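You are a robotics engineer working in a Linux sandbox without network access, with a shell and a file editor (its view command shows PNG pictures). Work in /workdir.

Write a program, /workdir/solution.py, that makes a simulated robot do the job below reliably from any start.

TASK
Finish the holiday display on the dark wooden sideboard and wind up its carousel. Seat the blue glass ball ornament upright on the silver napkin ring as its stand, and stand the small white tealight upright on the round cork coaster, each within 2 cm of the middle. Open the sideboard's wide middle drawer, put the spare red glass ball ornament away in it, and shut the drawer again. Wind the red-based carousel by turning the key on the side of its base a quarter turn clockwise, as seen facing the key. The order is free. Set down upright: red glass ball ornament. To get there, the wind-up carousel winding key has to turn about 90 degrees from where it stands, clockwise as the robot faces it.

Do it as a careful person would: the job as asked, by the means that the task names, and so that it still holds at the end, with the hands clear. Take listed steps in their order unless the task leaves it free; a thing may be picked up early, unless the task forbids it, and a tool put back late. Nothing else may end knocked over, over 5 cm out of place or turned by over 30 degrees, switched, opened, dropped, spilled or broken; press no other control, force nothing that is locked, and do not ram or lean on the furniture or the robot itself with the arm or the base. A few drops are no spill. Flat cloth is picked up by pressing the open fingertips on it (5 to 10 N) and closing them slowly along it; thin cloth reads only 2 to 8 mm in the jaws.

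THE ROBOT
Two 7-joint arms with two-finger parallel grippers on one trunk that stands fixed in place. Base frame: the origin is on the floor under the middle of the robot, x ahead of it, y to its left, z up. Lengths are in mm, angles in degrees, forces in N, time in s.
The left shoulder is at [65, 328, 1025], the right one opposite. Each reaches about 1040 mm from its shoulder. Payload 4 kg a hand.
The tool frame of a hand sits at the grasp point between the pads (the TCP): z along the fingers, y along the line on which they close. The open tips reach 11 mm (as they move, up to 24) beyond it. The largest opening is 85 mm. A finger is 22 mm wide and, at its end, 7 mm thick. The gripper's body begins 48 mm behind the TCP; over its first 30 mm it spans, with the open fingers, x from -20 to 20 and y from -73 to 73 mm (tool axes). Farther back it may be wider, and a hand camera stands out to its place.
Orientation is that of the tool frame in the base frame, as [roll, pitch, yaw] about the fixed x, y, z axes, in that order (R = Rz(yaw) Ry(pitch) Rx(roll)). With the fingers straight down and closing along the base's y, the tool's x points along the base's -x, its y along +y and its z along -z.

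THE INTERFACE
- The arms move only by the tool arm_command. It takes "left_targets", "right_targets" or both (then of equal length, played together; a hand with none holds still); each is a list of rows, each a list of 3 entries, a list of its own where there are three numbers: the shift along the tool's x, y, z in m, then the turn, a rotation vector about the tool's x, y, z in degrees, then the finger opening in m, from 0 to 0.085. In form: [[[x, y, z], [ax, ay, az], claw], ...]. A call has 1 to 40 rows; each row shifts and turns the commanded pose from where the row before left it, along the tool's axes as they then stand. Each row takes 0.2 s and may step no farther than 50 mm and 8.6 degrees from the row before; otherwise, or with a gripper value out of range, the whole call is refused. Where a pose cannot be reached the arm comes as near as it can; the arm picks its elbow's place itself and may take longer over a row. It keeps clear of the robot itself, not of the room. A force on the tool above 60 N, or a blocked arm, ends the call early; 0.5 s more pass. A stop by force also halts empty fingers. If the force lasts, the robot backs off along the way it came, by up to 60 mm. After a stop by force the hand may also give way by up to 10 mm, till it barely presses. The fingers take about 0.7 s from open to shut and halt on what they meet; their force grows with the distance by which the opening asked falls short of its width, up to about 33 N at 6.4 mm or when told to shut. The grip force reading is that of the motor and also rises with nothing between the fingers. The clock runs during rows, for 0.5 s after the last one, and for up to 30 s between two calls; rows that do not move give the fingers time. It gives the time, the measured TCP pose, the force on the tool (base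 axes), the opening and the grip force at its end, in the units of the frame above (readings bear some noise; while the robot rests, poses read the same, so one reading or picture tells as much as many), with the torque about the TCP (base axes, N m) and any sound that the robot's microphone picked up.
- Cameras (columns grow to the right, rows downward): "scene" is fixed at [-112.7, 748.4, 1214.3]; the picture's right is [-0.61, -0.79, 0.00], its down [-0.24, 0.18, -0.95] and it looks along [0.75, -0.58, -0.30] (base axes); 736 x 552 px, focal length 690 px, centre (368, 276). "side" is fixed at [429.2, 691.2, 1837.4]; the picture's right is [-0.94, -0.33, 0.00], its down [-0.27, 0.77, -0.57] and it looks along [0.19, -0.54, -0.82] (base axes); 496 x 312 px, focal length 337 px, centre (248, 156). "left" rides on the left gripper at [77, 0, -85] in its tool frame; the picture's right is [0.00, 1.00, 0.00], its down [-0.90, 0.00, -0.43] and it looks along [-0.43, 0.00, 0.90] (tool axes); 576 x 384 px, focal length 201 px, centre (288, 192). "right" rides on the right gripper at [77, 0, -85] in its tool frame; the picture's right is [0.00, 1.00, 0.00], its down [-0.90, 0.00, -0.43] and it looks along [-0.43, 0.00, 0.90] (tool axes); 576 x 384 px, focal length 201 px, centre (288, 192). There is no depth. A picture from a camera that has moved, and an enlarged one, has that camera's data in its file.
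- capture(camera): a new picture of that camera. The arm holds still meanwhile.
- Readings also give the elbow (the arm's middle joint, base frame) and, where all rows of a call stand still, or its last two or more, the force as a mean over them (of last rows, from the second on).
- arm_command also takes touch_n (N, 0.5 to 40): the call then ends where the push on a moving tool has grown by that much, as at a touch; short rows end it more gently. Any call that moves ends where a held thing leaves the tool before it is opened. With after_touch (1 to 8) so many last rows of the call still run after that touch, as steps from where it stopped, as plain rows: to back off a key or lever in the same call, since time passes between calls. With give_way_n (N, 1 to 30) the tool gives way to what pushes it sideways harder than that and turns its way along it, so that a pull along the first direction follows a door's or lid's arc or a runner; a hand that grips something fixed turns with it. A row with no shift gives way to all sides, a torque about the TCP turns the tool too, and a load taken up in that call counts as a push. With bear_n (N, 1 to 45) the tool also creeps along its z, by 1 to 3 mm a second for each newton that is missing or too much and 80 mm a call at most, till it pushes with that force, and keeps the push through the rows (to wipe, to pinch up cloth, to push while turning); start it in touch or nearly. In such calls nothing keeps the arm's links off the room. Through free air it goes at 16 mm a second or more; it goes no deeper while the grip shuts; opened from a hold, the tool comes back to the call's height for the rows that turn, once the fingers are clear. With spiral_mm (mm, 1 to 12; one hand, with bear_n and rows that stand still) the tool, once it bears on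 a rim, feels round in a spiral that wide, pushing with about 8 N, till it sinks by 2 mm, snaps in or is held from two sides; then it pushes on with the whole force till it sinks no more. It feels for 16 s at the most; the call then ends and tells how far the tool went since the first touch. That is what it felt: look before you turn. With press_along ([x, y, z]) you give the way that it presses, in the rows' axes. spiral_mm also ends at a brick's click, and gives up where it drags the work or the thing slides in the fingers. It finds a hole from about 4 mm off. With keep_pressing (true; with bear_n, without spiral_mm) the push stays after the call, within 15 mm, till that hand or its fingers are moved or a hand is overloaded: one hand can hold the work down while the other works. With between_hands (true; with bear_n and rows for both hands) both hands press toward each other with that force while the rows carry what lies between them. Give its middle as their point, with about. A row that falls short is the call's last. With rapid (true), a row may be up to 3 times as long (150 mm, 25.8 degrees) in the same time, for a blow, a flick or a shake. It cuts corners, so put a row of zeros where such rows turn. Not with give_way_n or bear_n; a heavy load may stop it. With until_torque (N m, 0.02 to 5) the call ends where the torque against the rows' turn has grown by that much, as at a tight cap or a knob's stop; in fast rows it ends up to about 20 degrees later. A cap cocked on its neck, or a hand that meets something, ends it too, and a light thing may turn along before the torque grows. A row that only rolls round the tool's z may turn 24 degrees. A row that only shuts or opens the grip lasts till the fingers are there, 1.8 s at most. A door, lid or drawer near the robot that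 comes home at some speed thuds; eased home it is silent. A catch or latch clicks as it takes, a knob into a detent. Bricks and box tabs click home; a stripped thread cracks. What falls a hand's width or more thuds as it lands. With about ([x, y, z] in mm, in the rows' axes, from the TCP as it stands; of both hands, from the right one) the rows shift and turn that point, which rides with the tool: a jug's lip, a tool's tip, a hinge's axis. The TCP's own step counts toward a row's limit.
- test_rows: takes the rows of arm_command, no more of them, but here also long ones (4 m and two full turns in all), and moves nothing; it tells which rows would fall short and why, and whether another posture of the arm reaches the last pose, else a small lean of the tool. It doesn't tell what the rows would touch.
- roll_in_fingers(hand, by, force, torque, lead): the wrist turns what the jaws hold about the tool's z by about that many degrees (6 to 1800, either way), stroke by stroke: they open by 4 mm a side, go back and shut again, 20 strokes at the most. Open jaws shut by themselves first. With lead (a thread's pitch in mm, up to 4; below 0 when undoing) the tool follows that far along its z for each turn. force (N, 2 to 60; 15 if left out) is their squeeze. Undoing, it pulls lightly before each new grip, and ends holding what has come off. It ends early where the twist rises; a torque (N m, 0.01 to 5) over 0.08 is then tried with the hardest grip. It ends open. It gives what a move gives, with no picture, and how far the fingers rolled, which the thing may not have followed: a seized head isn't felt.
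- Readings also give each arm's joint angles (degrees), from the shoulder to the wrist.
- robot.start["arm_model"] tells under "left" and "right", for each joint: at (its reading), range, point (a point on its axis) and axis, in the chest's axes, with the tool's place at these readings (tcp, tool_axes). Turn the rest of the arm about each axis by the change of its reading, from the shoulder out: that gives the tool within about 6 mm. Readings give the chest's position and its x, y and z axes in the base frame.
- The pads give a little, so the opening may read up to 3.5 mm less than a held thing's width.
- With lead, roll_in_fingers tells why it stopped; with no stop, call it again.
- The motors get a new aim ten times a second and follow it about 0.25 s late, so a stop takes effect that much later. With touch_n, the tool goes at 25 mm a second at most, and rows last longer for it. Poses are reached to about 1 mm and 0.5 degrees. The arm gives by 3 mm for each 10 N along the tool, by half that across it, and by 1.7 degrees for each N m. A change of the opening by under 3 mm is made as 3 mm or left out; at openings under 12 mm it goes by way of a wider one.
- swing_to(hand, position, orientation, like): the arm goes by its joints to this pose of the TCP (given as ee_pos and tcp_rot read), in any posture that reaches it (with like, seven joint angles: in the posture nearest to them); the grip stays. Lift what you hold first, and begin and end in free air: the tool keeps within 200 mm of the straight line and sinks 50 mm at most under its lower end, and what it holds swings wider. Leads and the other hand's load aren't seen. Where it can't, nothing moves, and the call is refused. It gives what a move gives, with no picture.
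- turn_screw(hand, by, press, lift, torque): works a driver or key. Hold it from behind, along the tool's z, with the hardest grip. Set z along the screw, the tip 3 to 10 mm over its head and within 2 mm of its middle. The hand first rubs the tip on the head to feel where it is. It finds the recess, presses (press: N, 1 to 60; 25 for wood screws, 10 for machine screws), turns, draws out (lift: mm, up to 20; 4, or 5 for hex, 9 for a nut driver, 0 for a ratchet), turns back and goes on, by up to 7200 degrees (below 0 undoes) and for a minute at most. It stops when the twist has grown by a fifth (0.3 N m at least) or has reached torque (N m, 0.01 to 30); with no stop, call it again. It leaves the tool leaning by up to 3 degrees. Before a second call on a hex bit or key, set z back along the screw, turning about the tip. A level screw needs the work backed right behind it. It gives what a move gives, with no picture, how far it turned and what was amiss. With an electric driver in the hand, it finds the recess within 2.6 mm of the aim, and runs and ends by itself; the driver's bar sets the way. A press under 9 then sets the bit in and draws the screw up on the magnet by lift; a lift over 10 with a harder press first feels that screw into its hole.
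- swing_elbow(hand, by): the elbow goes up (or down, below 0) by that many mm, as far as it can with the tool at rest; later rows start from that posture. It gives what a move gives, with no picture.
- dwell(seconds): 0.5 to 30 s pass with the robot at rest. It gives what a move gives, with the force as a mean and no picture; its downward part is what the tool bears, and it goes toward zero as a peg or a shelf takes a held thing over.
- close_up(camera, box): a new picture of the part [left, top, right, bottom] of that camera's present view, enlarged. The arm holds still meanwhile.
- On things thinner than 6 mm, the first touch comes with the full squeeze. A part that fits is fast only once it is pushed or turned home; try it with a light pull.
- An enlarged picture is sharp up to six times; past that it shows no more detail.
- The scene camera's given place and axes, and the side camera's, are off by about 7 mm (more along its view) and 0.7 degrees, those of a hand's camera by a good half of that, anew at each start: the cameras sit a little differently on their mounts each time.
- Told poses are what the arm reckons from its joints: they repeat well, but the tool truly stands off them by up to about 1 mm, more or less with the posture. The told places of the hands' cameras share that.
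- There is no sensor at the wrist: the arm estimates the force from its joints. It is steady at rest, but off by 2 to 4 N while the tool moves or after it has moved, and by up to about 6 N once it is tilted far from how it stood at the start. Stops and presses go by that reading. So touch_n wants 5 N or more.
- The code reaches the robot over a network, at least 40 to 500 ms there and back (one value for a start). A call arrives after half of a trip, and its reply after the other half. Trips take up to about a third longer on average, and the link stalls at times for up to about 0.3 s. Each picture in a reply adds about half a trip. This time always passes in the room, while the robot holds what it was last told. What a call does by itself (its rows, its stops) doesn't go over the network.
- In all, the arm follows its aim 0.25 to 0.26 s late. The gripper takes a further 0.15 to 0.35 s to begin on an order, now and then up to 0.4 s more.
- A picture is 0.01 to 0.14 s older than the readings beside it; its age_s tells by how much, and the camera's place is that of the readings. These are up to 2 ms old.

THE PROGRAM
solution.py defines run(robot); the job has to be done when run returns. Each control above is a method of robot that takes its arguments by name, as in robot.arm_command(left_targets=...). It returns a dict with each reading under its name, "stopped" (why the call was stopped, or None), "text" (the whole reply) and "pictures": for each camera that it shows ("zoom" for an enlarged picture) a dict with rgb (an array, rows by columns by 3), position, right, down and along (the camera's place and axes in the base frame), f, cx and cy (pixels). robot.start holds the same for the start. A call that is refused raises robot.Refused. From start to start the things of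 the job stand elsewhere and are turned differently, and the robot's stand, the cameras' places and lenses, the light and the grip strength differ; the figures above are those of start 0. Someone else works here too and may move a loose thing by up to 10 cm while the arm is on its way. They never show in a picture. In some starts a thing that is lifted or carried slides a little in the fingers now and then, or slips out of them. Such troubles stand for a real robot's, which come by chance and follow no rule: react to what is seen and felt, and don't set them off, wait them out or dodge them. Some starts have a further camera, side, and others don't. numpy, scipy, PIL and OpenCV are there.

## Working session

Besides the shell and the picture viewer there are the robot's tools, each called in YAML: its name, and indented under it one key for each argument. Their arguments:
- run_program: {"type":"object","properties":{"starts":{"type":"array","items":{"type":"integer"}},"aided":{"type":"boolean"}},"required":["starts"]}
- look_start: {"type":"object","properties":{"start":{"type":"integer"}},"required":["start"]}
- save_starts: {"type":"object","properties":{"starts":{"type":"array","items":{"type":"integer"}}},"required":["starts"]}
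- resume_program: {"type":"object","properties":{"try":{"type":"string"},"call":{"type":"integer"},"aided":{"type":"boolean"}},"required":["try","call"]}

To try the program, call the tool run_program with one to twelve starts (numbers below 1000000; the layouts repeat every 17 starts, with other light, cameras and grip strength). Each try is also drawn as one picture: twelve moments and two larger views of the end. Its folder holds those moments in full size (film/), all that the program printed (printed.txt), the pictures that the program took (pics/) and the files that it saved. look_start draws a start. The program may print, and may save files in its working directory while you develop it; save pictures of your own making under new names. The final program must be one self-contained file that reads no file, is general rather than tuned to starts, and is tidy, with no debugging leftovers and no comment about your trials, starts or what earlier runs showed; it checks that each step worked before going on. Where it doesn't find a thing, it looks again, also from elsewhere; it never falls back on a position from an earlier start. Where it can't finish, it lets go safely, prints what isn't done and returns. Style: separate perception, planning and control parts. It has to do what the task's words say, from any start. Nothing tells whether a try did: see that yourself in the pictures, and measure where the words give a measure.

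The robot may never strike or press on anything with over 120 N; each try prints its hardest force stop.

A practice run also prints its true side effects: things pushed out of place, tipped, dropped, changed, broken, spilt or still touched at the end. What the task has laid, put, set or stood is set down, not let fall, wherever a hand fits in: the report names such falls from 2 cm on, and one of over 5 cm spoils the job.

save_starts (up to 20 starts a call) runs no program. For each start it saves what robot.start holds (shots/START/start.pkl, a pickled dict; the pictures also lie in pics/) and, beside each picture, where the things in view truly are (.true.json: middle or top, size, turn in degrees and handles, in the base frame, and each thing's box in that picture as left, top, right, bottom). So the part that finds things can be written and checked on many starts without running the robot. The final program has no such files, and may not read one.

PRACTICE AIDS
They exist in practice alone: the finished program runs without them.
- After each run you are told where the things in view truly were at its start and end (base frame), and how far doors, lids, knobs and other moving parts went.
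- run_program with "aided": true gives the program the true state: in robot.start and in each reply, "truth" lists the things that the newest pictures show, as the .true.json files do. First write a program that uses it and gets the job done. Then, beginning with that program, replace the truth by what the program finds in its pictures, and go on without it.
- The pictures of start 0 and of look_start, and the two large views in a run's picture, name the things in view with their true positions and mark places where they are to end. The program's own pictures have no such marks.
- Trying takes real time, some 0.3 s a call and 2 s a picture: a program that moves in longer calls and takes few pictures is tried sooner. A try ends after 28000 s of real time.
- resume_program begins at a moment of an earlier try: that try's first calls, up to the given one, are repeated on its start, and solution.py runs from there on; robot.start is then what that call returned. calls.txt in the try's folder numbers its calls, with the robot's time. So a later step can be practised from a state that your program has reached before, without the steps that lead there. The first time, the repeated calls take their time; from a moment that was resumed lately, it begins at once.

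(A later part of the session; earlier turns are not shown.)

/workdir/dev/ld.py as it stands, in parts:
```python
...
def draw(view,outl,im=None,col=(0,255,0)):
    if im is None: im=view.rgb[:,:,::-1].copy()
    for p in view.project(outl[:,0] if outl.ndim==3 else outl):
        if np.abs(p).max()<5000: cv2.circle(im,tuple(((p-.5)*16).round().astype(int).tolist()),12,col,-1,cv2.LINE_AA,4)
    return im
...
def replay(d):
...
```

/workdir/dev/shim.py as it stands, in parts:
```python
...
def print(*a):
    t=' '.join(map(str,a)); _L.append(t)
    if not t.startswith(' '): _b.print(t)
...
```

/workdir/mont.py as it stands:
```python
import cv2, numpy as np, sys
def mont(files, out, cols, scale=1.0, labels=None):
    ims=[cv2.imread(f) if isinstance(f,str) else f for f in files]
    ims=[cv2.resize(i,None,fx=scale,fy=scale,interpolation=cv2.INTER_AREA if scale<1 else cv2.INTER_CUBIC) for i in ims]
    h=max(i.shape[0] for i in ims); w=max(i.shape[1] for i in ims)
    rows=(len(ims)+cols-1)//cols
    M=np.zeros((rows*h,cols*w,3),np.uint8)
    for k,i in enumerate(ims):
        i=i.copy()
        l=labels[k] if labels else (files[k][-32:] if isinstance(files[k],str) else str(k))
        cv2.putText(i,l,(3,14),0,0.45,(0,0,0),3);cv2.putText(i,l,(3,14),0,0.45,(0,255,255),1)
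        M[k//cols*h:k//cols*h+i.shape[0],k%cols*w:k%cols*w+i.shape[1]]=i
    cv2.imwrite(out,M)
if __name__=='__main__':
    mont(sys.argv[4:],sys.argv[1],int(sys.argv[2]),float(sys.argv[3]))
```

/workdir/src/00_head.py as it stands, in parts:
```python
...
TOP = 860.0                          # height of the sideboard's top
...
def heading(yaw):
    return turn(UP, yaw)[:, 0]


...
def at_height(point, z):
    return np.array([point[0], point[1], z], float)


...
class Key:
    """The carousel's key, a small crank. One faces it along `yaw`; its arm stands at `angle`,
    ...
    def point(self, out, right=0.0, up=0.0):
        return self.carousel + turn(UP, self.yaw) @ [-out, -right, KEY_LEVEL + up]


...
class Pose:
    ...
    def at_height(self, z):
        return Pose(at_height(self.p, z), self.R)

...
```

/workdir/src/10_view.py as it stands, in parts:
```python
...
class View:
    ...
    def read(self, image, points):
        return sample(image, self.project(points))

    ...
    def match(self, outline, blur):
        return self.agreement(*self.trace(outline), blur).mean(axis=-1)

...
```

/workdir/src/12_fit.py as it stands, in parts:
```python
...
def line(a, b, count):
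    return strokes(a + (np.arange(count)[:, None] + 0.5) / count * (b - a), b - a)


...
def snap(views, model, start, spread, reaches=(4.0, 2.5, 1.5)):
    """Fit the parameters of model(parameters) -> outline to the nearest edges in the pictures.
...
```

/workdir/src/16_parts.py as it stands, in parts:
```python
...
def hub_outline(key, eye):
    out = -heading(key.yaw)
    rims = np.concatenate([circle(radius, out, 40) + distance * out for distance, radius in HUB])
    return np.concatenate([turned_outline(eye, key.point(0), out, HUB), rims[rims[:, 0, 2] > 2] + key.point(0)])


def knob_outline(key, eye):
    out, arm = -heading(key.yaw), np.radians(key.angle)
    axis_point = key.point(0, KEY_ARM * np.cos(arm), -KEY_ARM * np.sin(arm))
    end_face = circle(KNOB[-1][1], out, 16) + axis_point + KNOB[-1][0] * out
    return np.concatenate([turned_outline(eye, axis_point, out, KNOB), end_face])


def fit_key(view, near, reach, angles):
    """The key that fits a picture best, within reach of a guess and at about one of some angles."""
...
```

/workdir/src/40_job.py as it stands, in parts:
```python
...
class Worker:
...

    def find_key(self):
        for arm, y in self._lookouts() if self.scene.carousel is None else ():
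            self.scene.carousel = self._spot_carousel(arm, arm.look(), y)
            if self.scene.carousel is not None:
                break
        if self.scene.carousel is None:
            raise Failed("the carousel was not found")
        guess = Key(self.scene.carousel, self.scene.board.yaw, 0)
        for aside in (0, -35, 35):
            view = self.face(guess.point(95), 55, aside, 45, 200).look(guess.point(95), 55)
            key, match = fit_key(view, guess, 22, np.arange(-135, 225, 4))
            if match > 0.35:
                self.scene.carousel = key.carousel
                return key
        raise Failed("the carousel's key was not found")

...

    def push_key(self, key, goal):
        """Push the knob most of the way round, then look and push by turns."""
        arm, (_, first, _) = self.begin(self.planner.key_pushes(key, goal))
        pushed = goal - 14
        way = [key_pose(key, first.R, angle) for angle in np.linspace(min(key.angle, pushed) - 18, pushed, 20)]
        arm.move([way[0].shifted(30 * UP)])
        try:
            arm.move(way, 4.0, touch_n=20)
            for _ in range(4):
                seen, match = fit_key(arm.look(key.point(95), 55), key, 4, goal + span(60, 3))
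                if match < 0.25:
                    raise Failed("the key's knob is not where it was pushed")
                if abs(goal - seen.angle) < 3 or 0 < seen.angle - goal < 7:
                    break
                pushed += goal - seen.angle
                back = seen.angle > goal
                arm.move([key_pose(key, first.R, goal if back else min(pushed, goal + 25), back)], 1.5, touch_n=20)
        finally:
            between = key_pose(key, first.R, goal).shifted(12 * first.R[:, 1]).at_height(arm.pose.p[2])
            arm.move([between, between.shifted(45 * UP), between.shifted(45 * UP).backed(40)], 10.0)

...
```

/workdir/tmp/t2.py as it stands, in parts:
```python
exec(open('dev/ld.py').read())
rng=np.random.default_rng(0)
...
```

run_program:
  starts: [1,2,3,4,5,8,9,11]
  aided: true

```text
start 1: the program ran to its end; ended at 297 s after 163 calls; force stops 0; side effects: none; picture: runs/010_start1/film.png
truly, at the start (base frame, mm): lowboy middle drawer middle [852.0, 275.0, 749.0], slid to 0.0 (shut 0.0, open 320.0); blue glass ornament middle [863.0, 6.0, 892.0], turned -136.0 degrees; sterling napkin ring middle [759.0, -35.0, 874.0], turned -7.0 degrees; tealight middle [842.0, 329.0, 868.0], turned -25.0 degrees; coaster middle [742.0, 110.0, 863.0], turned -162.0 degrees; red glass ornament middle [874.0, 218.0, 892.0], turned -19.0 degrees; wind-up carousel winding key middle [718.0, -233.0, 892.0], turned to 0.1 degrees (shut 0.0, open 360.0)
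truly, at the end (base frame, mm): lowboy middle drawer middle [852.0, 275.0, 749.0], slid to 0.0 (shut 0.0, open 320.0); blue glass ornament middle [761.0, -35.0, 915.0], turned -136.0 degrees; sterling napkin ring middle [761.0, -35.0, 874.0], turned -8.0 degrees; tealight middle [742.0, 108.0, 874.0], turned -45.0 degrees; coaster middle [742.0, 110.0, 863.0], turned -162.0 degrees; red glass ornament middle [829.0, 137.0, 755.0], turned -69.0 degrees; wind-up carousel winding key middle [718.0, -220.0, 879.0], turned to 87.2 degrees (shut 0.0, open 360.0)
truly, parts that move: lowboy middle drawer slides from 0 (shut) to 320 (open) mm: 0 at the start, 0 to 239.2 on the way, 0 at the end; wind-up carousel winding key turns from 0 (shut) to 360 (open) degrees: 0.1 at the start, 0.1 to 87.2 on the way, 87.2 at the end; wind-up carousel platform turns from 0 (shut) to 360 (open) degrees: -0 at the start, -0 to 211 on the way, 211 at the end; lowboy upper right drawer slides from 0 (shut) to 320 (open) mm: 0 at the start, 0 to 0 on the way, 0 at the end; lowboy lower right drawer slides from 0 (shut) to 320 (open) mm: 0 at the start, 0 to 0 on the way, 0 at the end
The job is done.

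start 2: the program ran to its end; ended at 358 s after 161 calls; force stops 0; side effects: none; picture: runs/010_start2/film.png
truly, at the start (base frame, mm): lowboy middle drawer middle [902.0, 275.0, 749.0], slid to 0.0 (shut 0.0, open 320.0); blue glass ornament middle [965.0, -18.0, 892.0], turned -168.0 degrees; sterling napkin ring middle [820.0, -87.0, 874.0], turned 180.0 degrees; tealight middle [878.0, 255.0, 868.0], turned -21.0 degrees; coaster middle [804.0, 52.0, 863.0], turned 139.0 degrees; red glass ornament middle [945.0, 113.0, 892.0], turned -65.0 degrees; wind-up carousel winding key middle [768.0, -233.0, 892.0], turned to 0.1 degrees (shut 0.0, open 360.0)
truly, at the end (base frame, mm): lowboy middle drawer middle [902.0, 275.0, 749.0], slid to 0.0 (shut 0.0, open 320.0); blue glass ornament middle [821.0, -88.0, 915.0], turned 162.0 degrees; sterling napkin ring middle [821.0, -88.0, 874.0], turned -180.0 degrees; tealight middle [803.0, 52.0, 874.0], turned -31.0 degrees; coaster middle [804.0, 52.0, 863.0], turned 139.0 degrees; red glass ornament middle [882.0, 114.0, 755.0], turned -126.0 degrees; wind-up carousel winding key middle [768.0, -233.0, 892.0], turned to 0.1 degrees (shut 0.0, open 360.0)
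truly, parts that move: lowboy middle drawer slides from 0 (shut) to 320 (open) mm: 0 at the start, 0 to 239.4 on the way, 0 at the end; wind-up carousel winding key turns from 0 (shut) to 360 (open) degrees: 0.1 at the start, 0.1 to 0.1 on the way, 0.1 at the end; wind-up carousel platform turns from 0 (shut) to 360 (open) degrees: -0 at the start, -0 to -0 on the way, -0 at the end; lowboy upper right drawer slides from 0 (shut) to 320 (open) mm: 0 at the start, 0 to 0 on the way, 0 at the end; lowboy lower right drawer slides from 0 (shut) to 320 (open) mm: 0 at the start, 0 to 0 on the way, 0 at the end
While trying to wind the carousel: no hand can get there.
While trying to wind the carousel: no hand can get there.
While trying to wind the carousel: no hand can get there.
While trying to wind the carousel: no hand can get there.
Not done: wind the carousel.

start 3: the program ran to its end; ended at 352 s after 162 calls; force stops 0; side effects: none; picture: runs/010_start3/film.png
truly, at the start (base frame, mm): lowboy middle drawer middle [852.0, 375.0, 749.0], slid to 0.0 (shut 0.0, open 320.0); blue glass ornament middle [895.0, 71.0, 892.0], turned -59.0 degrees; sterling napkin ring middle [780.0, 48.0, 874.0], turned 17.0 degrees; tealight middle [760.0, 465.0, 868.0], turned -6.0 degrees; coaster middle [795.0, 202.0, 863.0], turned 168.0 degrees; red glass ornament middle [875.0, 328.0, 892.0], turned 29.0 degrees; wind-up carousel winding key middle [718.0, -133.0, 892.0], turned to 0.1 degrees (shut 0.0, open 360.0)
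truly, at the end (base frame, mm): lowboy middle drawer middle [852.0, 375.0, 749.0], slid to 0.0 (shut 0.0, open 320.0); blue glass ornament middle [781.0, 48.0, 915.0], turned -40.0 degrees; sterling napkin ring middle [782.0, 48.0, 874.0], turned 17.0 degrees; tealight middle [795.0, 202.0, 874.0], turned -7.0 degrees; coaster middle [795.0, 202.0, 863.0], turned 168.0 degrees; red glass ornament middle [832.0, 233.0, 755.0], turned -21.0 degrees; wind-up carousel winding key middle [718.0, -118.0, 879.0], turned to 84.5 degrees (shut 0.0, open 360.0)
truly, parts that move: lowboy middle drawer slides from 0 (shut) to 320 (open) mm: 0 at the start, 0 to 237.7 on the way, 0 at the end; wind-up carousel winding key turns from 0 (shut) to 360 (open) degrees: 0.1 at the start, 0.1 to 84.5 on the way, 84.5 at the end; wind-up carousel platform turns from 0 (shut) to 360 (open) degrees: -0 at the start, -0 to 203.2 on the way, 203.2 at the end; lowboy upper right drawer slides from 0 (shut) to 320 (open) mm: 0 at the start, 0 to 0 on the way, 0 at the end; lowboy lower right drawer slides from 0 (shut) to 320 (open) mm: 0 at the start, 0 to 0 on the way, 0 at the end
The job is done.

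start 4: the program ran to its end; ended at 260 s after 159 calls; force stops 0; side effects: none; picture: runs/010_start4/film.png
truly, at the start (base frame, mm): lowboy middle drawer middle [802.0, 275.0, 749.0], slid to 0.0 (shut 0.0, open 320.0); blue glass ornament middle [779.0, -72.0, 892.0], turned 167.0 degrees; sterling napkin ring middle [690.0, -81.0, 874.0], turned 178.0 degrees; tealight middle [782.0, 176.0, 868.0], turned 158.0 degrees; coaster middle [720.0, 52.0, 863.0], turned 180.0 degrees; red glass ornament middle [869.0, 34.0, 892.0], turned -66.0 degrees; wind-up carousel winding key middle [668.0, -233.0, 892.0], turned to 0.1 degrees (shut 0.0, open 360.0); wind-up carousel platform middle [770.0, -220.0, 997.0], turned to -0.0 degrees (shut 0.0, open 360.0); wind-up carousel middle [770.0, -220.0, 887.0], turned -90.0 degrees
truly, at the end (base frame, mm): lowboy middle drawer middle [802.0, 275.0, 749.0], slid to 0.0 (shut 0.0, open 320.0); blue glass ornament middle [690.0, -81.0, 915.0], turned 178.0 degrees; sterling napkin ring middle [690.0, -81.0, 874.0], turned 178.0 degrees; tealight middle [720.0, 52.0, 874.0], turned 148.0 degrees; coaster middle [720.0, 52.0, 863.0], turned -180.0 degrees; red glass ornament middle [785.0, 134.0, 755.0], turned -126.0 degrees; wind-up carousel winding key middle [668.0, -233.0, 892.0], turned to 0.1 degrees (shut 0.0, open 360.0)
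truly, parts that move: lowboy middle drawer slides from 0 (shut) to 320 (open) mm: 0 at the start, 0 to 240.8 on the way, 0 at the end; wind-up carousel winding key turns from 0 (shut) to 360 (open) degrees: 0.1 at the start, 0.1 to 0.1 on the way, 0.1 at the end; wind-up carousel platform turns from 0 (shut) to 360 (open) degrees: -0 at the start, -0 to -0 on the way, -0 at the end; lowboy upper right drawer slides from 0 (shut) to 320 (open) mm: 0 at the start, 0 to 0 on the way, 0 at the end; lowboy lower right drawer slides from 0 (shut) to 320 (open) mm: 0 at the start, 0 to 0 on the way, 0 at the end
While trying to wind the carousel: no hand can get there.
While trying to wind the carousel: no hand can get there.
While trying to wind the carousel: no hand can get there.
While trying to wind the carousel: no hand can get there.
Not done: wind the carousel.

start 5: the program ran to its end; ended at 327 s after 156 calls; force stops 0; side effects: none; picture: runs/010_start5/film.png
truly, at the start (base frame, mm): lowboy middle drawer middle [852.0, 275.0, 749.0], slid to 0.0 (shut 0.0, open 320.0); blue glass ornament middle [919.0, 55.0, 892.0], turned 33.0 degrees; sterling napkin ring middle [762.0, -9.0, 874.0], turned 103.0 degrees; tealight middle [751.0, 420.0, 868.0], turned -107.0 degrees; coaster middle [771.0, 104.0, 863.0], turned -45.0 degrees; red glass ornament middle [856.0, 329.0, 892.0], turned 88.0 degrees; wind-up carousel winding key middle [718.0, -233.0, 892.0], turned to 0.1 degrees (shut 0.0, open 360.0)
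truly, at the end (base frame, mm): lowboy middle drawer middle [852.0, 275.0, 749.0], slid to 0.0 (shut 0.0, open 320.0); blue glass ornament middle [763.0, -10.0, 915.0], turned 53.0 degrees; sterling napkin ring middle [763.0, -10.0, 874.0], turned 103.0 degrees; tealight middle [771.0, 104.0, 874.0], turned -107.0 degrees; coaster middle [771.0, 104.0, 863.0], turned -45.0 degrees; red glass ornament middle [832.0, 416.0, 755.0], turned 118.0 degrees; wind-up carousel winding key middle [718.0, -233.0, 892.0], turned to 0.1 degrees (shut 0.0, open 360.0)
truly, parts that move: lowboy middle drawer slides from 0 (shut) to 320 (open) mm: 0 at the start, 0 to 239.2 on the way, 0 at the end; wind-up carousel winding key turns from 0 (shut) to 360 (open) degrees: 0.1 at the start, 0.1 to 0.1 on the way, 0.1 at the end; wind-up carousel platform turns from 0 (shut) to 360 (open) degrees: -0 at the start, -0 to -0 on the way, -0 at the end; lowboy upper right drawer slides from 0 (shut) to 320 (open) mm: 0 at the start, 0 to 0 on the way, 0 at the end; lowboy lower right drawer slides from 0 (shut) to 320 (open) mm: 0 at the start, 0 to 0 on the way, 0 at the end; lowboy upper left drawer slides from 0 (shut) to 320 (open) mm: 0 at the start, 0 to 0 on the way, 0 at the end; lowboy lower left drawer slides from 0 (shut) to 320 (open) mm: 0 at the start, 0 to 0 on the way, 0 at the end
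While trying to wind the carousel: no hand can get there.
While trying to wind the carousel: no hand can get there.
While trying to wind the carousel: no hand can get there.
While trying to wind the carousel: no hand can get there.
Not done: wind the carousel.

start 8: the program ran to its end; ended at 293 s after 165 calls; force stops 0; side effects: none; picture: runs/010_start8/film.png
truly, at the start (base frame, mm): lowboy middle drawer middle [802.0, 325.0, 749.0], slid to 0.0 (shut 0.0, open 320.0); blue glass ornament middle [695.0, 43.0, 892.0], turned 8.0 degrees; sterling napkin ring middle [767.0, 4.0, 874.0], turned -81.0 degrees; tealight middle [902.0, 341.0, 868.0], turned 41.0 degrees; coaster middle [720.0, 160.0, 863.0], turned -154.0 degrees; red glass ornament middle [764.0, 292.0, 892.0], turned -76.0 degrees; wind-up carousel winding key middle [668.0, -183.0, 892.0], turned to 0.1 degrees (shut 0.0, open 360.0); wind-up carousel platform middle [770.0, -170.0, 997.0], turned to -0.0 degrees (shut 0.0, open 360.0); village fir tree middle [776.0, 464.0, 905.0], turned 180.0 degrees; wind-up carousel middle [770.0, -170.0, 887.0], turned -90.0 degrees
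truly, at the end (base frame, mm): lowboy middle drawer middle [802.0, 325.0, 749.0], slid to 0.0 (shut 0.0, open 320.0); blue glass ornament middle [768.0, 3.0, 915.0], turned 8.0 degrees; sterling napkin ring middle [768.0, 3.0, 874.0], turned -81.0 degrees; tealight middle [720.0, 161.0, 874.0], turned 31.0 degrees; coaster middle [720.0, 160.0, 863.0], turned -154.0 degrees; red glass ornament middle [781.0, 184.0, 755.0], turned -109.0 degrees; wind-up carousel winding key middle [668.0, -167.0, 879.0], turned to 87.1 degrees (shut 0.0, open 360.0)
truly, parts that move: lowboy middle drawer slides from 0 (shut) to 320 (open) mm: 0 at the start, 0 to 237.3 on the way, 0 at the end; wind-up carousel winding key turns from 0 (shut) to 360 (open) degrees: 0.1 at the start, 0.1 to 87.1 on the way, 87.1 at the end; wind-up carousel platform turns from 0 (shut) to 360 (open) degrees: -0 at the start, -0 to 226.2 on the way, 226.2 at the end; lowboy upper right drawer slides from 0 (shut) to 320 (open) mm: 0 at the start, 0 to 0 on the way, 0 at the end; lowboy lower right drawer slides from 0 (shut) to 320 (open) mm: 0 at the start, 0 to 0 on the way, 0 at the end
The job is done.

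start 9: the program ran to its end; ended at 349 s after 184 calls; force stops 0; side effects: none; picture: runs/010_start9/film.png
truly, at the start (base frame, mm): lowboy middle drawer middle [867.0, -337.0, 749.0], slid to 0.0 (shut 0.0, open 320.0); blue glass ornament middle [692.0, -515.0, 892.0], turned -174.0 degrees; sterling napkin ring middle [607.0, -474.0, 874.0], turned -69.0 degrees; tealight middle [870.0, -255.0, 868.0], turned -160.0 degrees; coaster middle [651.0, -382.0, 863.0], turned 135.0 degrees; red glass ornament middle [822.0, -313.0, 892.0], turned 153.0 degrees; wind-up carousel winding key middle [414.0, -602.0, 892.0], turned to 0.1 degrees (shut 0.0, open 360.0); wind-up carousel platform middle [495.0, -665.0, 997.0], turned to -0.0 degrees (shut 0.0, open 360.0)
truly, at the end (base frame, mm): lowboy middle drawer middle [867.0, -337.0, 749.0], slid to 0.0 (shut 0.0, open 320.0); blue glass ornament middle [607.0, -474.0, 915.0], turned -173.0 degrees; sterling napkin ring middle [607.0, -474.0, 874.0], turned -69.0 degrees; tealight middle [651.0, -382.0, 874.0], turned 151.0 degrees; coaster middle [651.0, -382.0, 863.0], turned 135.0 degrees; red glass ornament middle [760.0, -431.0, 755.0], turned 94.0 degrees; wind-up carousel winding key middle [422.0, -593.0, 879.0], turned to 84.2 degrees (shut 0.0, open 360.0); wind-up carousel platform middle [495.0, -665.0, 997.0], turned to 195.4 degrees (shut 0.0, open 360.0)
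truly, parts that move: lowboy middle drawer slides from 0 (shut) to 320 (open) mm: 0 at the start, 0 to 241.4 on the way, 0 at the end; wind-up carousel winding key turns from 0 (shut) to 360 (open) degrees: 0.1 at the start, 0.1 to 84.2 on the way, 84.2 at the end; wind-up carousel platform turns from 0 (shut) to 360 (open) degrees: -0 at the start, -0 to 195.4 on the way, 195.4 at the end; lowboy upper right drawer slides from 0 (shut) to 320 (open) mm: 0 at the start, 0 to 0 on the way, 0 at the end; lowboy lower right drawer slides from 0 (shut) to 320 (open) mm: 0 at the start, 0 to 0 on the way, 0 at the end; dining room window sash slides from 0 (shut) to 400 (open) mm: 0 at the start, 0 to 0 on the way, 0 at the end
While trying to put the red ornament into the drawer: the red ornament is no longer where it was seen.
The job is done.

start 11: the program ran to its end; ended at 347 s after 162 calls; force stops 0; side effects: none; picture: runs/010_start11/film.png
truly, at the start (base frame, mm): lowboy middle drawer middle [902.0, 275.0, 749.0], slid to 0.0 (shut 0.0, open 320.0); blue glass ornament middle [979.0, 231.0, 892.0], turned 79.0 degrees; sterling napkin ring middle [844.0, -8.0, 874.0], turned -26.0 degrees; tealight middle [963.0, 72.0, 868.0], turned -147.0 degrees; coaster middle [796.0, 123.0, 863.0], turned 71.0 degrees; red glass ornament middle [900.0, 248.0, 892.0], turned 179.0 degrees; wind-up carousel winding key middle [768.0, -233.0, 892.0], turned to 0.1 degrees (shut 0.0, open 360.0)
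truly, at the end (base frame, mm): lowboy middle drawer middle [902.0, 275.0, 749.0], slid to 0.0 (shut 0.0, open 320.0); blue glass ornament middle [845.0, -9.0, 915.0], turned 80.0 degrees; sterling napkin ring middle [845.0, -8.0, 874.0], turned -26.0 degrees; tealight middle [794.0, 123.0, 874.0], turned -147.0 degrees; coaster middle [796.0, 123.0, 863.0], turned 71.0 degrees; red glass ornament middle [880.0, 137.0, 755.0], turned 119.0 degrees; wind-up carousel winding key middle [768.0, -217.0, 879.0], turned to 89.6 degrees (shut 0.0, open 360.0)
truly, parts that move: lowboy middle drawer slides from 0 (shut) to 320 (open) mm: 0 at the start, 0 to 239.2 on the way, 0 at the end; wind-up carousel winding key turns from 0 (shut) to 360 (open) degrees: 0.1 at the start, 0.1 to 89.6 on the way, 89.6 at the end; wind-up carousel platform turns from 0 (shut) to 360 (open) degrees: -0 at the start, -0 to 240.7 on the way, 240.7 at the end; lowboy upper right drawer slides from 0 (shut) to 320 (open) mm: 0 at the start, 0 to 0 on the way, 0 at the end; lowboy lower right drawer slides from 0 (shut) to 320 (open) mm: 0 at the start, 0 to 0 on the way, 0 at the end
The job is done.
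```

```bash
cd /workdir; for s in 2 4 5; do sed -n 1,34p runs/010_start$s/log.txt | cut -c1-170 | grep -v "cap\|sight"; echo; done
cat > tmp/t3.py <<'E'
exec(open('dev/ld.py').read())
out=[]
for s in (2,4,5,1):
    S=replay(f'runs/010_start{s}')
    e=[e for e in S['views'] if 'map_top' in e['by']][0]
    im=draw(e['view'],S['clutter']); cv2.imwrite(f'tmp/c{s}.png',im); out.append(f'tmp/c{s}.png')
os.system('python3 mont.py tmp/a.png 2 1.2 '+' '.join(out))
E
python3 tmp/t3.py
```

```text
   board [744. 272.   0.] 0.0 s2.19
  8 l swing dq 1 p[ 400.   459.8 1250.1] q[-35 -11   0  86 -17  80  34] F[0.5 0.9 2.7] g85.1/0.1  
   mount [-0.8  0.2  0.  -0.   0.   0.1] s0.78
  17 r swing dq 1 p[ 400.  -379.9 1250.3] q[-14 -15   0  89  -7  77  15] F[ 1.7 -2.7  1. ] g85.1/0.1  
   mount [-1.1  3.  -0.9  0.1  0.1  0.4] s0.82
  22 l swing dq 0 p[ 711.9  189.5 1109.6] q[ 16  25   0  73  13  48 -23] F[1.  3.4 2.3] g85.1/0.0  
  31 l arm_c rows 3  p[ 686.1  229.3 1109.3] q[ 12  20  -1  80  11  45 -18] F[1.4 1.6 0.9] g85.1/0.1  
   carousel [809. 200. 860.] s0.11
   carousel [812. 200. 860.] s0.18
   clutter 3502
  40 l swing dq 1 p[604.8 272.3 779.4] q[ 10  49   0 130 -10 -47   0] F[1.  2.6 2.7] g85.1/0.0  
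   #11 pull [733.4 276.4 755.5] s0.80 ([[735.0, 275.0, 754.0]], 0.0)
  44 l swing dq 5 p[652.6 227.9 944.7] q[  7  26  -1 111 -46   4  41] F[0.6 3.1 0.9] g85.1/0.0  
  49 l swing dq 1 p[ 700.4  190.  1109.5] q[ 17  24   0  75  13  47 -23] F[0.5 0.5 0.6] g85.1/0.1  
   carousel [808.4 195.  860. ] s0.13
   carousel [811.4 195.  860. ] s0.24
  54 l swing dq 2 p[ 721.9   93.5 1109.7] q[17 30 -2 66 -4 49  9] F[0.7 0.8 1.4] g85.1/0.1  
   carousel [ 878.4 -215.   860. ] s0.65
   carousel [ 870.9 -216.5  860. ] s0.77
  59 l swing dq 13 p[ 772.  -213.3 1206.9] q[ 38  43   1  60 -48  -2  36] F[0.4 1.7 3.2] g85.1/0.1  
  64 l swing dq 3 p[ 666.5 -218.  1004. ] q[  57   56   -3   54 -111  -54   86] F[2.  4.  2.4] g85.1/0.1  
  65 l swing dq 1 p[ 668.4 -217.   922.6] q[  58   61    0   58 -106  -50   75] F[0.2 2.6 2.4] g85.1/0.0  
   #16 key [ 798.5 -218.5  892. ] a-9.6 s0.45 ([800.0, -220.0, 892.0], 0.1)
 PLAN key_pushes []
While trying to wind the carousel: no hand can get there.
  68 l swing dq 1 p[ 666.  -218.3  923.5] q[  58   61    0   58 -106  -50   75] F[-0.2  3.3  2.4] g85.1/0.1  
   #17 key [ 798.4 -218.6  892. ] a-10.2 s0.46 ([800.0, -220.0, 892.0], 0.1)

   board [632. 248.   0.] 0.0 s1.75
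  10 l swing dq 1 p[ 399.7  459.4 1250. ] q[-34 -11   1  86 -17  80  34] F[-0.3 -1.8 -1.4] g85.0/0.1  
   mount [ 3.   6.6 -4.3 -0.4 -0.1  0. ] s0.74
  18 r swing dq 0 p[ 400.  -379.8 1250.3] q[-15 -15   0  89  -8  77  15] F[ 1.  -1.2 -1.4] g85.0/0.1  
   mount [ 2.3 -1.7  4.1  0.1 -0.3  0.4] s0.82
  23 l swing dq 1 p[ 600.   189.7 1109.7] q[ 20  11  -1  93  18  43 -31] F[ 0.4 -1.5 -2.2] g85.0/0.1  
  26 l arm_c rows 3  p[ 574.6  230.  1109.9] q[ 16   6   0  99  14  41 -24] F[ 1.5 -3.9 -1.9] g85.0/0.1  
   carousel [707. 190. 860.] s0.16
   carousel [708.5 197.5 860. ] s0.19
   clutter 3450
  32 l swing dq 1 p[ 399.8  460.1 1249.6] q[-36 -11  -1  86 -17  80  35] F[ 0.5 -2.3 -1.8] g85.0/0.0  
  36 r swing dq 4 p[ 703.9   74.  1287.3] q[ 27  22  -1  78 -60  12  41] F[ 0.5 -3.1 -0.3] g85.0/0.2  
  40 r swing dq 3 p[491.  248.6 859.8] q[  69   58   -3   68 -117  -56   71] F[ 0.3 -1.9 -0.8] g85.0/0.1  
  41 r swing dq 2 p[492.8 248.  779.1] q[  70   66   -2   68 -113  -51   63] F[-0.7 -1.6 -1.1] g85.0/0.1  
   #11 pull [633.2 274.9 756.4] s0.77 ([[635.0, 275.0, 754.0]], 0.0)
  45 r swing dq 5 p[ 576.5  189.9 1085.8] q[  58   44   -5   49 -138  -69  110] F[ 0.2 -1.7 -1.2] g85.0/0.1  
   carousel [938.2  50.  860. ] s0.10
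   carousel [939.7  54.5 860. ] s0.06
  47 r swing dq 3 p[ 604.2   38.8 1110.2] q[  46   33   -3   60 -146  -69  115] F[0.4 0.  0.7] g85.0/0.1  
   carousel [ 768.2 -220.   860. ] s0.54
   carousel [ 769.7 -221.5  860. ] s0.75
  51 r swing dq 2 p[ 537.4 -221.7  933.9] q[  18   16   -2  125 -110  -13   94] F[-0.2 -1.   0.3] g85.0/0.1  
   #16 key [ 697.8 -219.9  892. ] a-10.9 s0.46 ([700.0, -220.0, 892.0], 0.1)
 PLAN key_pushes []
While trying to wind the carousel: no hand can get there.
  52 r swing dq 2 p[ 536.1 -220.2  933.8] q[  19   16   -2  125 -109  -13   94] F[ 0.4 -0.8 -0.2] g85.0/0.1  
   #17 key [ 697.5 -219.8  892. ] a-12.1 s0.45 ([700.0, -220.0, 892.0], 0.1)

   board [680. 256.   0.] 0.0 s1.95
  9 l swing dq 1 p[ 400.2  459.7 1249.7] q[-34 -11   1  86 -17  80  34] F[ 0.  -1.  -0.1] g85.1/0.2  
   mount [-2.   0.8 -2.6  0.   0.1 -0.1] s0.76
  17 r swing dq 2 p[ 399.9 -380.  1249.7] q[-13 -15   2  89  -7  77  15] F[ 0.1 -1.2 -1.3] g85.1/0.0  
   mount [-3.2  2.1  1.3  0.1 -0.4 -0. ] s0.82
  22 l swing dq 2 p[ 647.7  189.3 1110.1] q[ 18  17  -2  85  17  44 -27] F[-1.9 -1.  -0.2] g85.1/0.0  
  30 l arm_c rows 3  p[ 622.3  229.3 1110.1] q[ 13  12  -2  92  14  42 -22] F[-1.9 -1.9  0.2] g85.1/0.2  
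   carousel [860. 380. 860.] s0.05
   carousel [863.  378.5 860. ] s0.04
   clutter 2552
  38 l swing dq 1 p[545.7 216.8 779.8] q[ 34  49   1 132 -47 -47  -1] F[ 0.2 -0.3  0.1] g85.1/0.0  
   #11 pull [683.2 275.5 755.4] s0.78 ([[685.0, 275.0, 754.0]], 0.0)
  45 l swing dq 1 p[ 651.1  189.4 1110. ] q[ 20  17   1  85  15  44 -26] F[-0.5 -0.9 -0.3] g85.1/0.0  
   carousel [763.2 570.  860. ] s0.04
   carousel [761.7 583.5 860. ] s0.03
  49 l swing dq 1 p[ 671.6   93.9 1109.5] q[19 23 -1 76 -4 45  7] F[-1.5 -0.9  0.5] g85.1/0.0  
   carousel [ 823.2 -215.   860. ] s0.61
   carousel [ 821.7 -221.   860. ] s0.76
  56 l swing dq 1 p[ 585.9 -221.2  919.4] q[ 60  55   1  57  45  53 -82] F[-2.  -1.1  0.4] g85.1/0.0  
   #16 key [ 748.2 -219.7  892. ] a-3.0 s0.48 ([750.0, -220.0, 892.0], 0.1)
 PLAN key_pushes []
While trying to wind the carousel: no hand can get there.
  58 l swing dq 1 p[ 582.8 -219.7  919.3] q[ 61  54   1  58  45  53 -83] F[-1.9 -0.4  0.7] g85.1/0.0  
   #17 key [ 746.4 -219.8  892. ] a-12.3 s0.41 ([750.0, -220.0, 892.0], 0.1)
 PLAN key_pushes []
While trying to wind the carousel: no hand can get there.
  61 l swing dq 1 p[ 580.6 -220.   919.5] q[ 61  54   1  58  45  53 -83] F[-0.8 -0.6  1. ] g85.1/0.1  
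```

View /workdir/tmp/a.png

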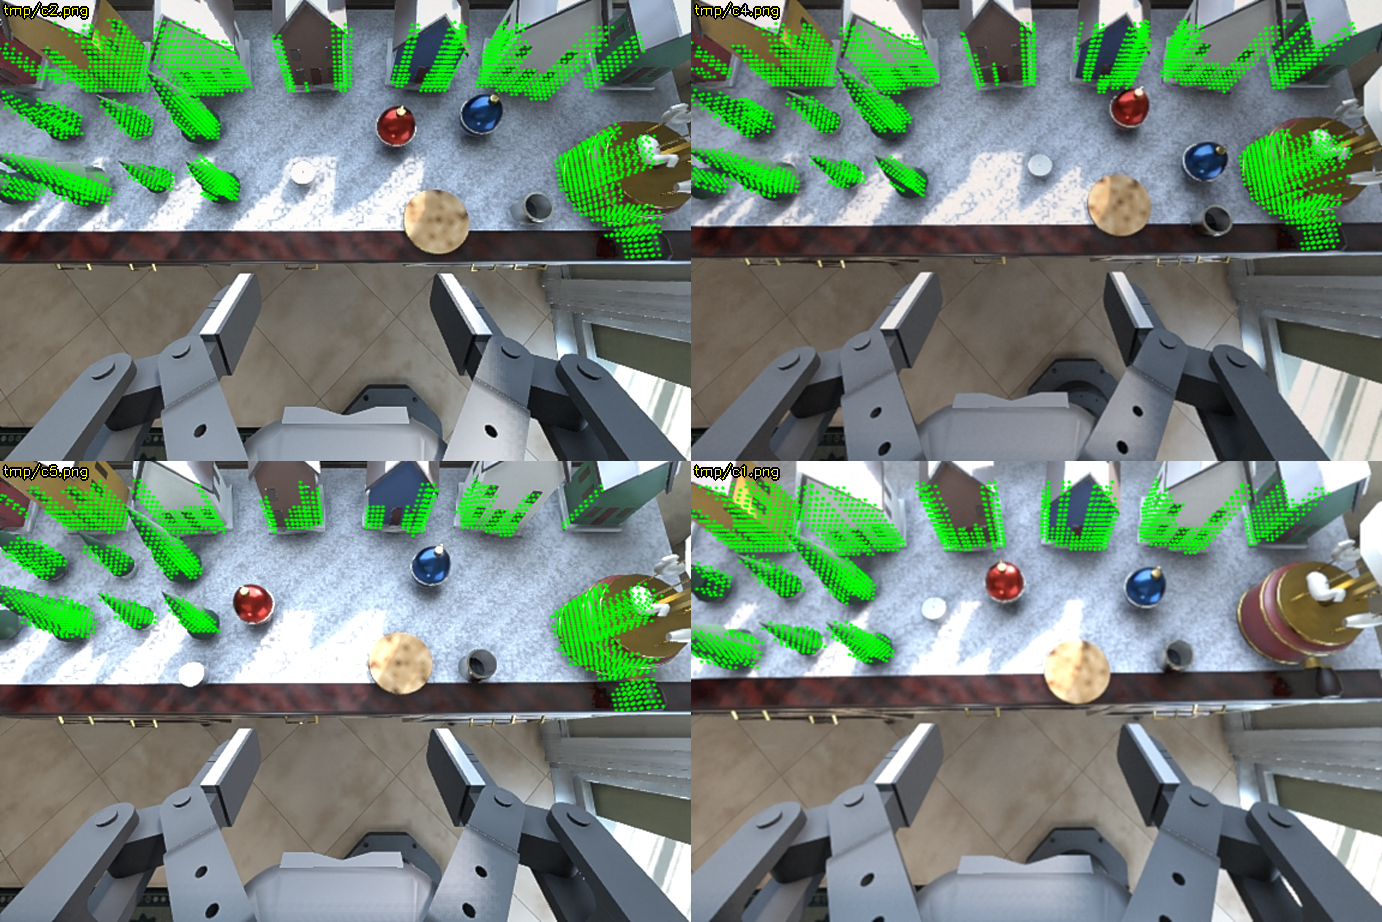

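```bash
cd /workdir && grep -h " key \[" runs/010_start{1,3,8,9,11}/log.txt runs/008_start{0,9}/log.txt | cut -c1-120; cat > tmp/t3.py <<'E'
exec(open('dev/ld.py').read())
out=[]
for s in (2,4,5,9):
    S=replay(f'runs/010_start{s}')
    e=[e for e in S['views'] if 'find_key' in e['by'] and e['args'] and e['args'][1]==55][0]
    t=e['truth']['wind-up carousel winding key']; yaw=-45 if s==9 else 0
    k=Key(at_height(np.array(t['pivot'])+70*heading(yaw),TOP),yaw,0); v=e['view']
    f,m=fit_key(v,k,22,np.arange(-135,225,4))
    im=None
    for kk,c in ((k,(0,255,0)),(f,(0,0,255))): im=draw(v,np.concatenate([hub_outline(kk,v.position),knob_outline(kk,v.position)]),im,c)
    cv2.imwrite(f'tmp/c{s}.png',im[60:330,140:460]); out.append(f'tmp/c{s}.png')
os.system('python3 mont.py tmp/a.png 2 2 '+' '.join(out))
E
python3 tmp/t3.py
```

```text
   #12 key [ 748.6 -219.3  892. ] a-3.2 s0.44 ([750.0, -220.0, 892.0], 0.1)
   #13 key [ 749.9 -218.9  892. ] a71.1 s0.48 ([750.0, -220.0, 892.0], 74.1)
   #14 key [ 749.8 -218.7  892. ] a85.7 s0.50 ([750.0, -220.0, 892.0], 87.2)
   #15 key [ 745.9 -217.8  892. ] a83.1 s0.45 ([750.0, -220.0, 892.0], 87.2)
   #12 key [ 751.2 -120.   892. ] a2.4 s0.49 ([750.0, -120.0, 892.0], 0.1)
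   #13 key [ 750.1 -119.8  892. ] a75.6 s0.42 ([750.0, -120.0, 892.0], 75.4)
   #14 key [ 750.3 -118.   892. ] a88.9 s0.43 ([750.0, -118.0, 892.0], 84.4)
   #15 key [ 750.6 -117.3  892. ] a89.7 s0.46 ([750.0, -118.0, 892.0], 84.4)
   #16 key [ 751.3 -116.7  892. ] a86.4 s0.54 ([750.0, -118.0, 892.0], 84.5)
   #12 key [ 699.  -170.7  892. ] a0.4 s0.51 ([700.0, -170.0, 892.0], 0.1)
   #13 key [ 699.7 -170.6  892. ] a75.2 s0.44 ([700.0, -170.0, 892.0], 73.8)
   #14 key [ 699.5 -168.9  892. ] a85.8 s0.40 ([700.0, -169.0, 892.0], 83.7)
   #15 key [ 699.1 -169.2  892. ] a86.9 s0.43 ([700.0, -169.0, 892.0], 83.8)
   #16 key [ 699.  -167.1  892. ] a92.1 s0.43 ([700.0, -167.0, 892.0], 87.1)
   #17 key [ 699.  -167.4  892. ] a91.2 s0.51 ([700.0, -167.0, 892.0], 87.1)
   #12 key [ 444.4 -612.1  892. ] a-9.4 s0.45 ([445.0, -615.0, 892.0], 0.1)
   #13 key [ 446.2 -614.2  892. ] a68.7 s0.33 ([445.0, -615.0, 892.0], 69.4)
   #14 key [ 445.9 -614.3  892. ] a84.2 s0.35 ([445.0, -615.0, 892.0], 84.2)
   #15 key [ 446.4 -613.7  892. ] a83.3 s0.52 ([445.0, -615.0, 892.0], 84.2)
   #12 key [ 799.  -220.9  892. ] a1.1 s0.45 ([800.0, -220.0, 892.0], 0.1)
   #13 key [ 798.7 -220.5  892. ] a74.1 s0.50 ([800.0, -220.0, 892.0], 77.1)
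   #14 key [ 799.3 -218.6  892. ] a86.0 s0.52 ([800.0, -218.0, 892.0], 86.0)
   #15 key [ 799.3 -217.1  892. ] a88.9 s0.50 ([800.0, -217.0, 892.0], 89.6)
   #16 key [ 798.7 -217.1  892. ] a90.0 s0.54 ([800.0, -217.0, 892.0], 89.6)
   #12 key [ 748.7 -119.7  892. ] a-3.1 s0.48 ([750.0, -120.0, 892.0], 0.1)
   #13 key [ 748.2 -119.6  892. ] a71.9 s0.38 ([750.0, -120.0, 892.0], 76.4)
   #14 key [ 750.3 -119.2  892. ] a91.1 s0.40 ([750.0, -120.0, 892.0], 91.2)
   #15 key [ 749.5 -118.7  892. ] a90.5 s0.56 ([750.0, -120.0, 892.0], 91.2)
   #12 key [ 446.1 -613.6  892. ] a-0.0 s0.45 ([445.0, -615.0, 892.0], 0.1)
   #13 key [ 446.  -614.3  892. ] a78.3 s0.33 ([445.0, -615.0, 892.0], 78.6)
   #14 key [ 446.3 -614.1  892. ] a89.1 s0.37 ([446.0, -615.0, 892.0], 88.2)
   #15 key [ 446.4 -613.6  892. ] a89.6 s0.50 ([446.0, -615.0, 892.0], 88.4)
```

View /workdir/tmp/a.png

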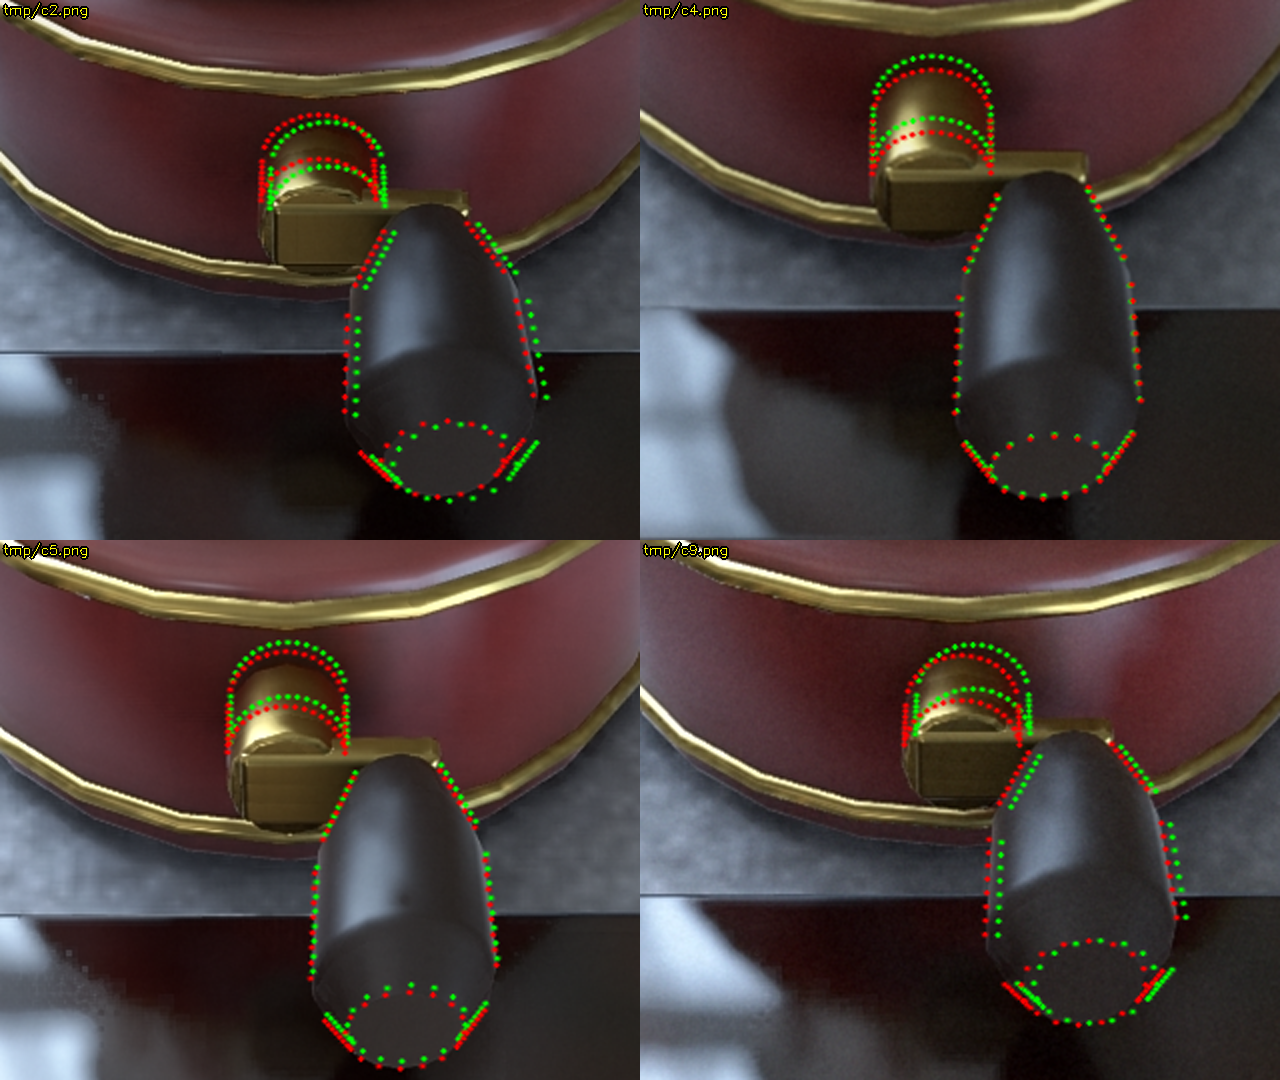

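```bash
cd /workdir && cat > tmp/t4.py <<'E'
exec(open('dev/ld.py').read())
D=[]
for d in sorted(glob.glob('runs/010_*')+glob.glob('runs/008_*')):
    S=replay(d); yaw=-45 if d.endswith('start9') else 0
    for e in S['views']:
        if ('find_key' in e['by'] or 'push_key' in e['by']) and e['args'] and e['args'][1]==55:
            t=e['truth']['wind-up carousel winding key']
            D.append((d,e['view'],Key(at_height(np.array(t['pivot'])+70*heading(yaw),TOP),yaw,t['now']),'push_key' in e['by']))
pickle.dump([(d,v.__dict__,k.__dict__,p) for d,v,k,p in D],open('tmp/keys.pkl','wb'))
# with the angle at truth and the knob fitted, scan for straight edges along the arm
acc=[];seen=set()
for d,v,k,p in D:
    if k.angle>1 or d in seen: continue
    seen.add(d)
    f,m=snap([v],lambda q:knob_outline(Key(at_height(q,TOP),k.yaw,0),v.position),fit_key(v,k,6,[0])[0].carousel[:2],3.0)
    kk=Key(at_height(f,TOP),k.yaw,0)
    ups=np.arange(-12,18,.5)
    acc.append([v.match(line(kk.point(86,-5,u),kk.point(86,7,u),12),1.1) for u in ups])
    print(d,[(float(u),round(a,2)) for u,a,b,c in zip(ups[1:],acc[-1][1:],acc[-1],acc[-1][2:]) if a>b and a>c and a>.35])
    rs=np.arange(-10,0,.5); print('  end',rs[np.argmax([v.match(line(kk.point(86,r,-4),kk.point(86,r,4),8),1.1) for r in rs])], np.arange(18,26,.5)[np.argmax([v.match(line(kk.point(82,r,6),kk.point(86,r,6),8),1.1) for r in np.arange(18,26,.5)])])
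E
python3 tmp/t4.py | sed 's/np.float64//g'
```

```text
runs/008_start0 [(-9.0, (0.78)), (-7.5, (0.66)), (-5.5, (0.5)), (4.5, (0.82)), (6.0, (0.7)), (7.5, (0.49)), (8.5, (0.53))]
  end -7.0 22.0
runs/008_start8 [(-11.0, (0.41)), (-8.5, (0.73)), (-7.0, (0.61)), (-5.0, (0.61)), (4.5, (0.8)), (6.5, (0.69)), (8.0, (0.51))]
  end -5.5 22.0
runs/008_start9 [(-10.5, (0.55)), (-9.5, (0.47)), (-8.5, (0.66)), (-7.0, (0.78)), (-5.0, (0.66)), (4.5, (0.84)), (6.0, (0.73)), (8.0, (0.61))]
  end -6.0 22.0
runs/010_start1 [(-10.5, (0.55)), (-9.0, (0.55)), (-5.5, (0.63)), (4.5, (0.67)), (6.0, (0.61)), (7.5, (0.38))]
  end -5.5 22.0
runs/010_start11 [(-10.5, (0.62)), (-8.5, (0.68)), (-5.5, (0.66)), (4.5, (0.66)), (6.0, (0.53)), (7.5, (0.42)), (9.0, (0.5))]
  end -5.5 22.0
runs/010_start2 [(-9.5, (0.67)), (-8.0, (0.71)), (-5.0, (0.7)), (5.5, (0.69)), (6.5, (0.6)), (9.0, (0.51))]
  end -6.5 22.0
runs/010_start3 [(-9.0, (0.61)), (-7.5, (0.73)), (-5.0, (0.74)), (5.5, (0.78)), (6.5, (0.75)), (8.0, (0.44)), (9.0, (0.47))]
  end -6.0 22.0
runs/010_start4 [(-7.5, (0.67)), (-5.0, (0.68)), (4.5, (0.85)), (6.5, (0.67)), (8.5, (0.51))]
  end -5.5 22.0
runs/010_start5 [(-9.5, (0.7)), (-8.0, (0.72)), (-6.0, (0.56)), (4.5, (0.77)), (5.5, (0.73)), (7.5, (0.47))]
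  end -5.5 22.0
runs/010_start8 [(-11.0, (0.46)), (-8.5, (0.73)), (-7.0, (0.66)), (-5.0, (0.76)), (4.0, (0.59)), (5.5, (0.76)), (6.5, (0.69)), (9.0, (0.52))]
  end -6.0 22.0
runs/010_start9 [(-11.0, (0.51)), (-9.0, (0.58)), (-7.5, (0.73)), (-5.0, (0.47)), (4.5, (0.87)), (6.0, (0.72)), (7.5, (0.59)), (8.5, (0.59))]
  end -6.0 22.0
```

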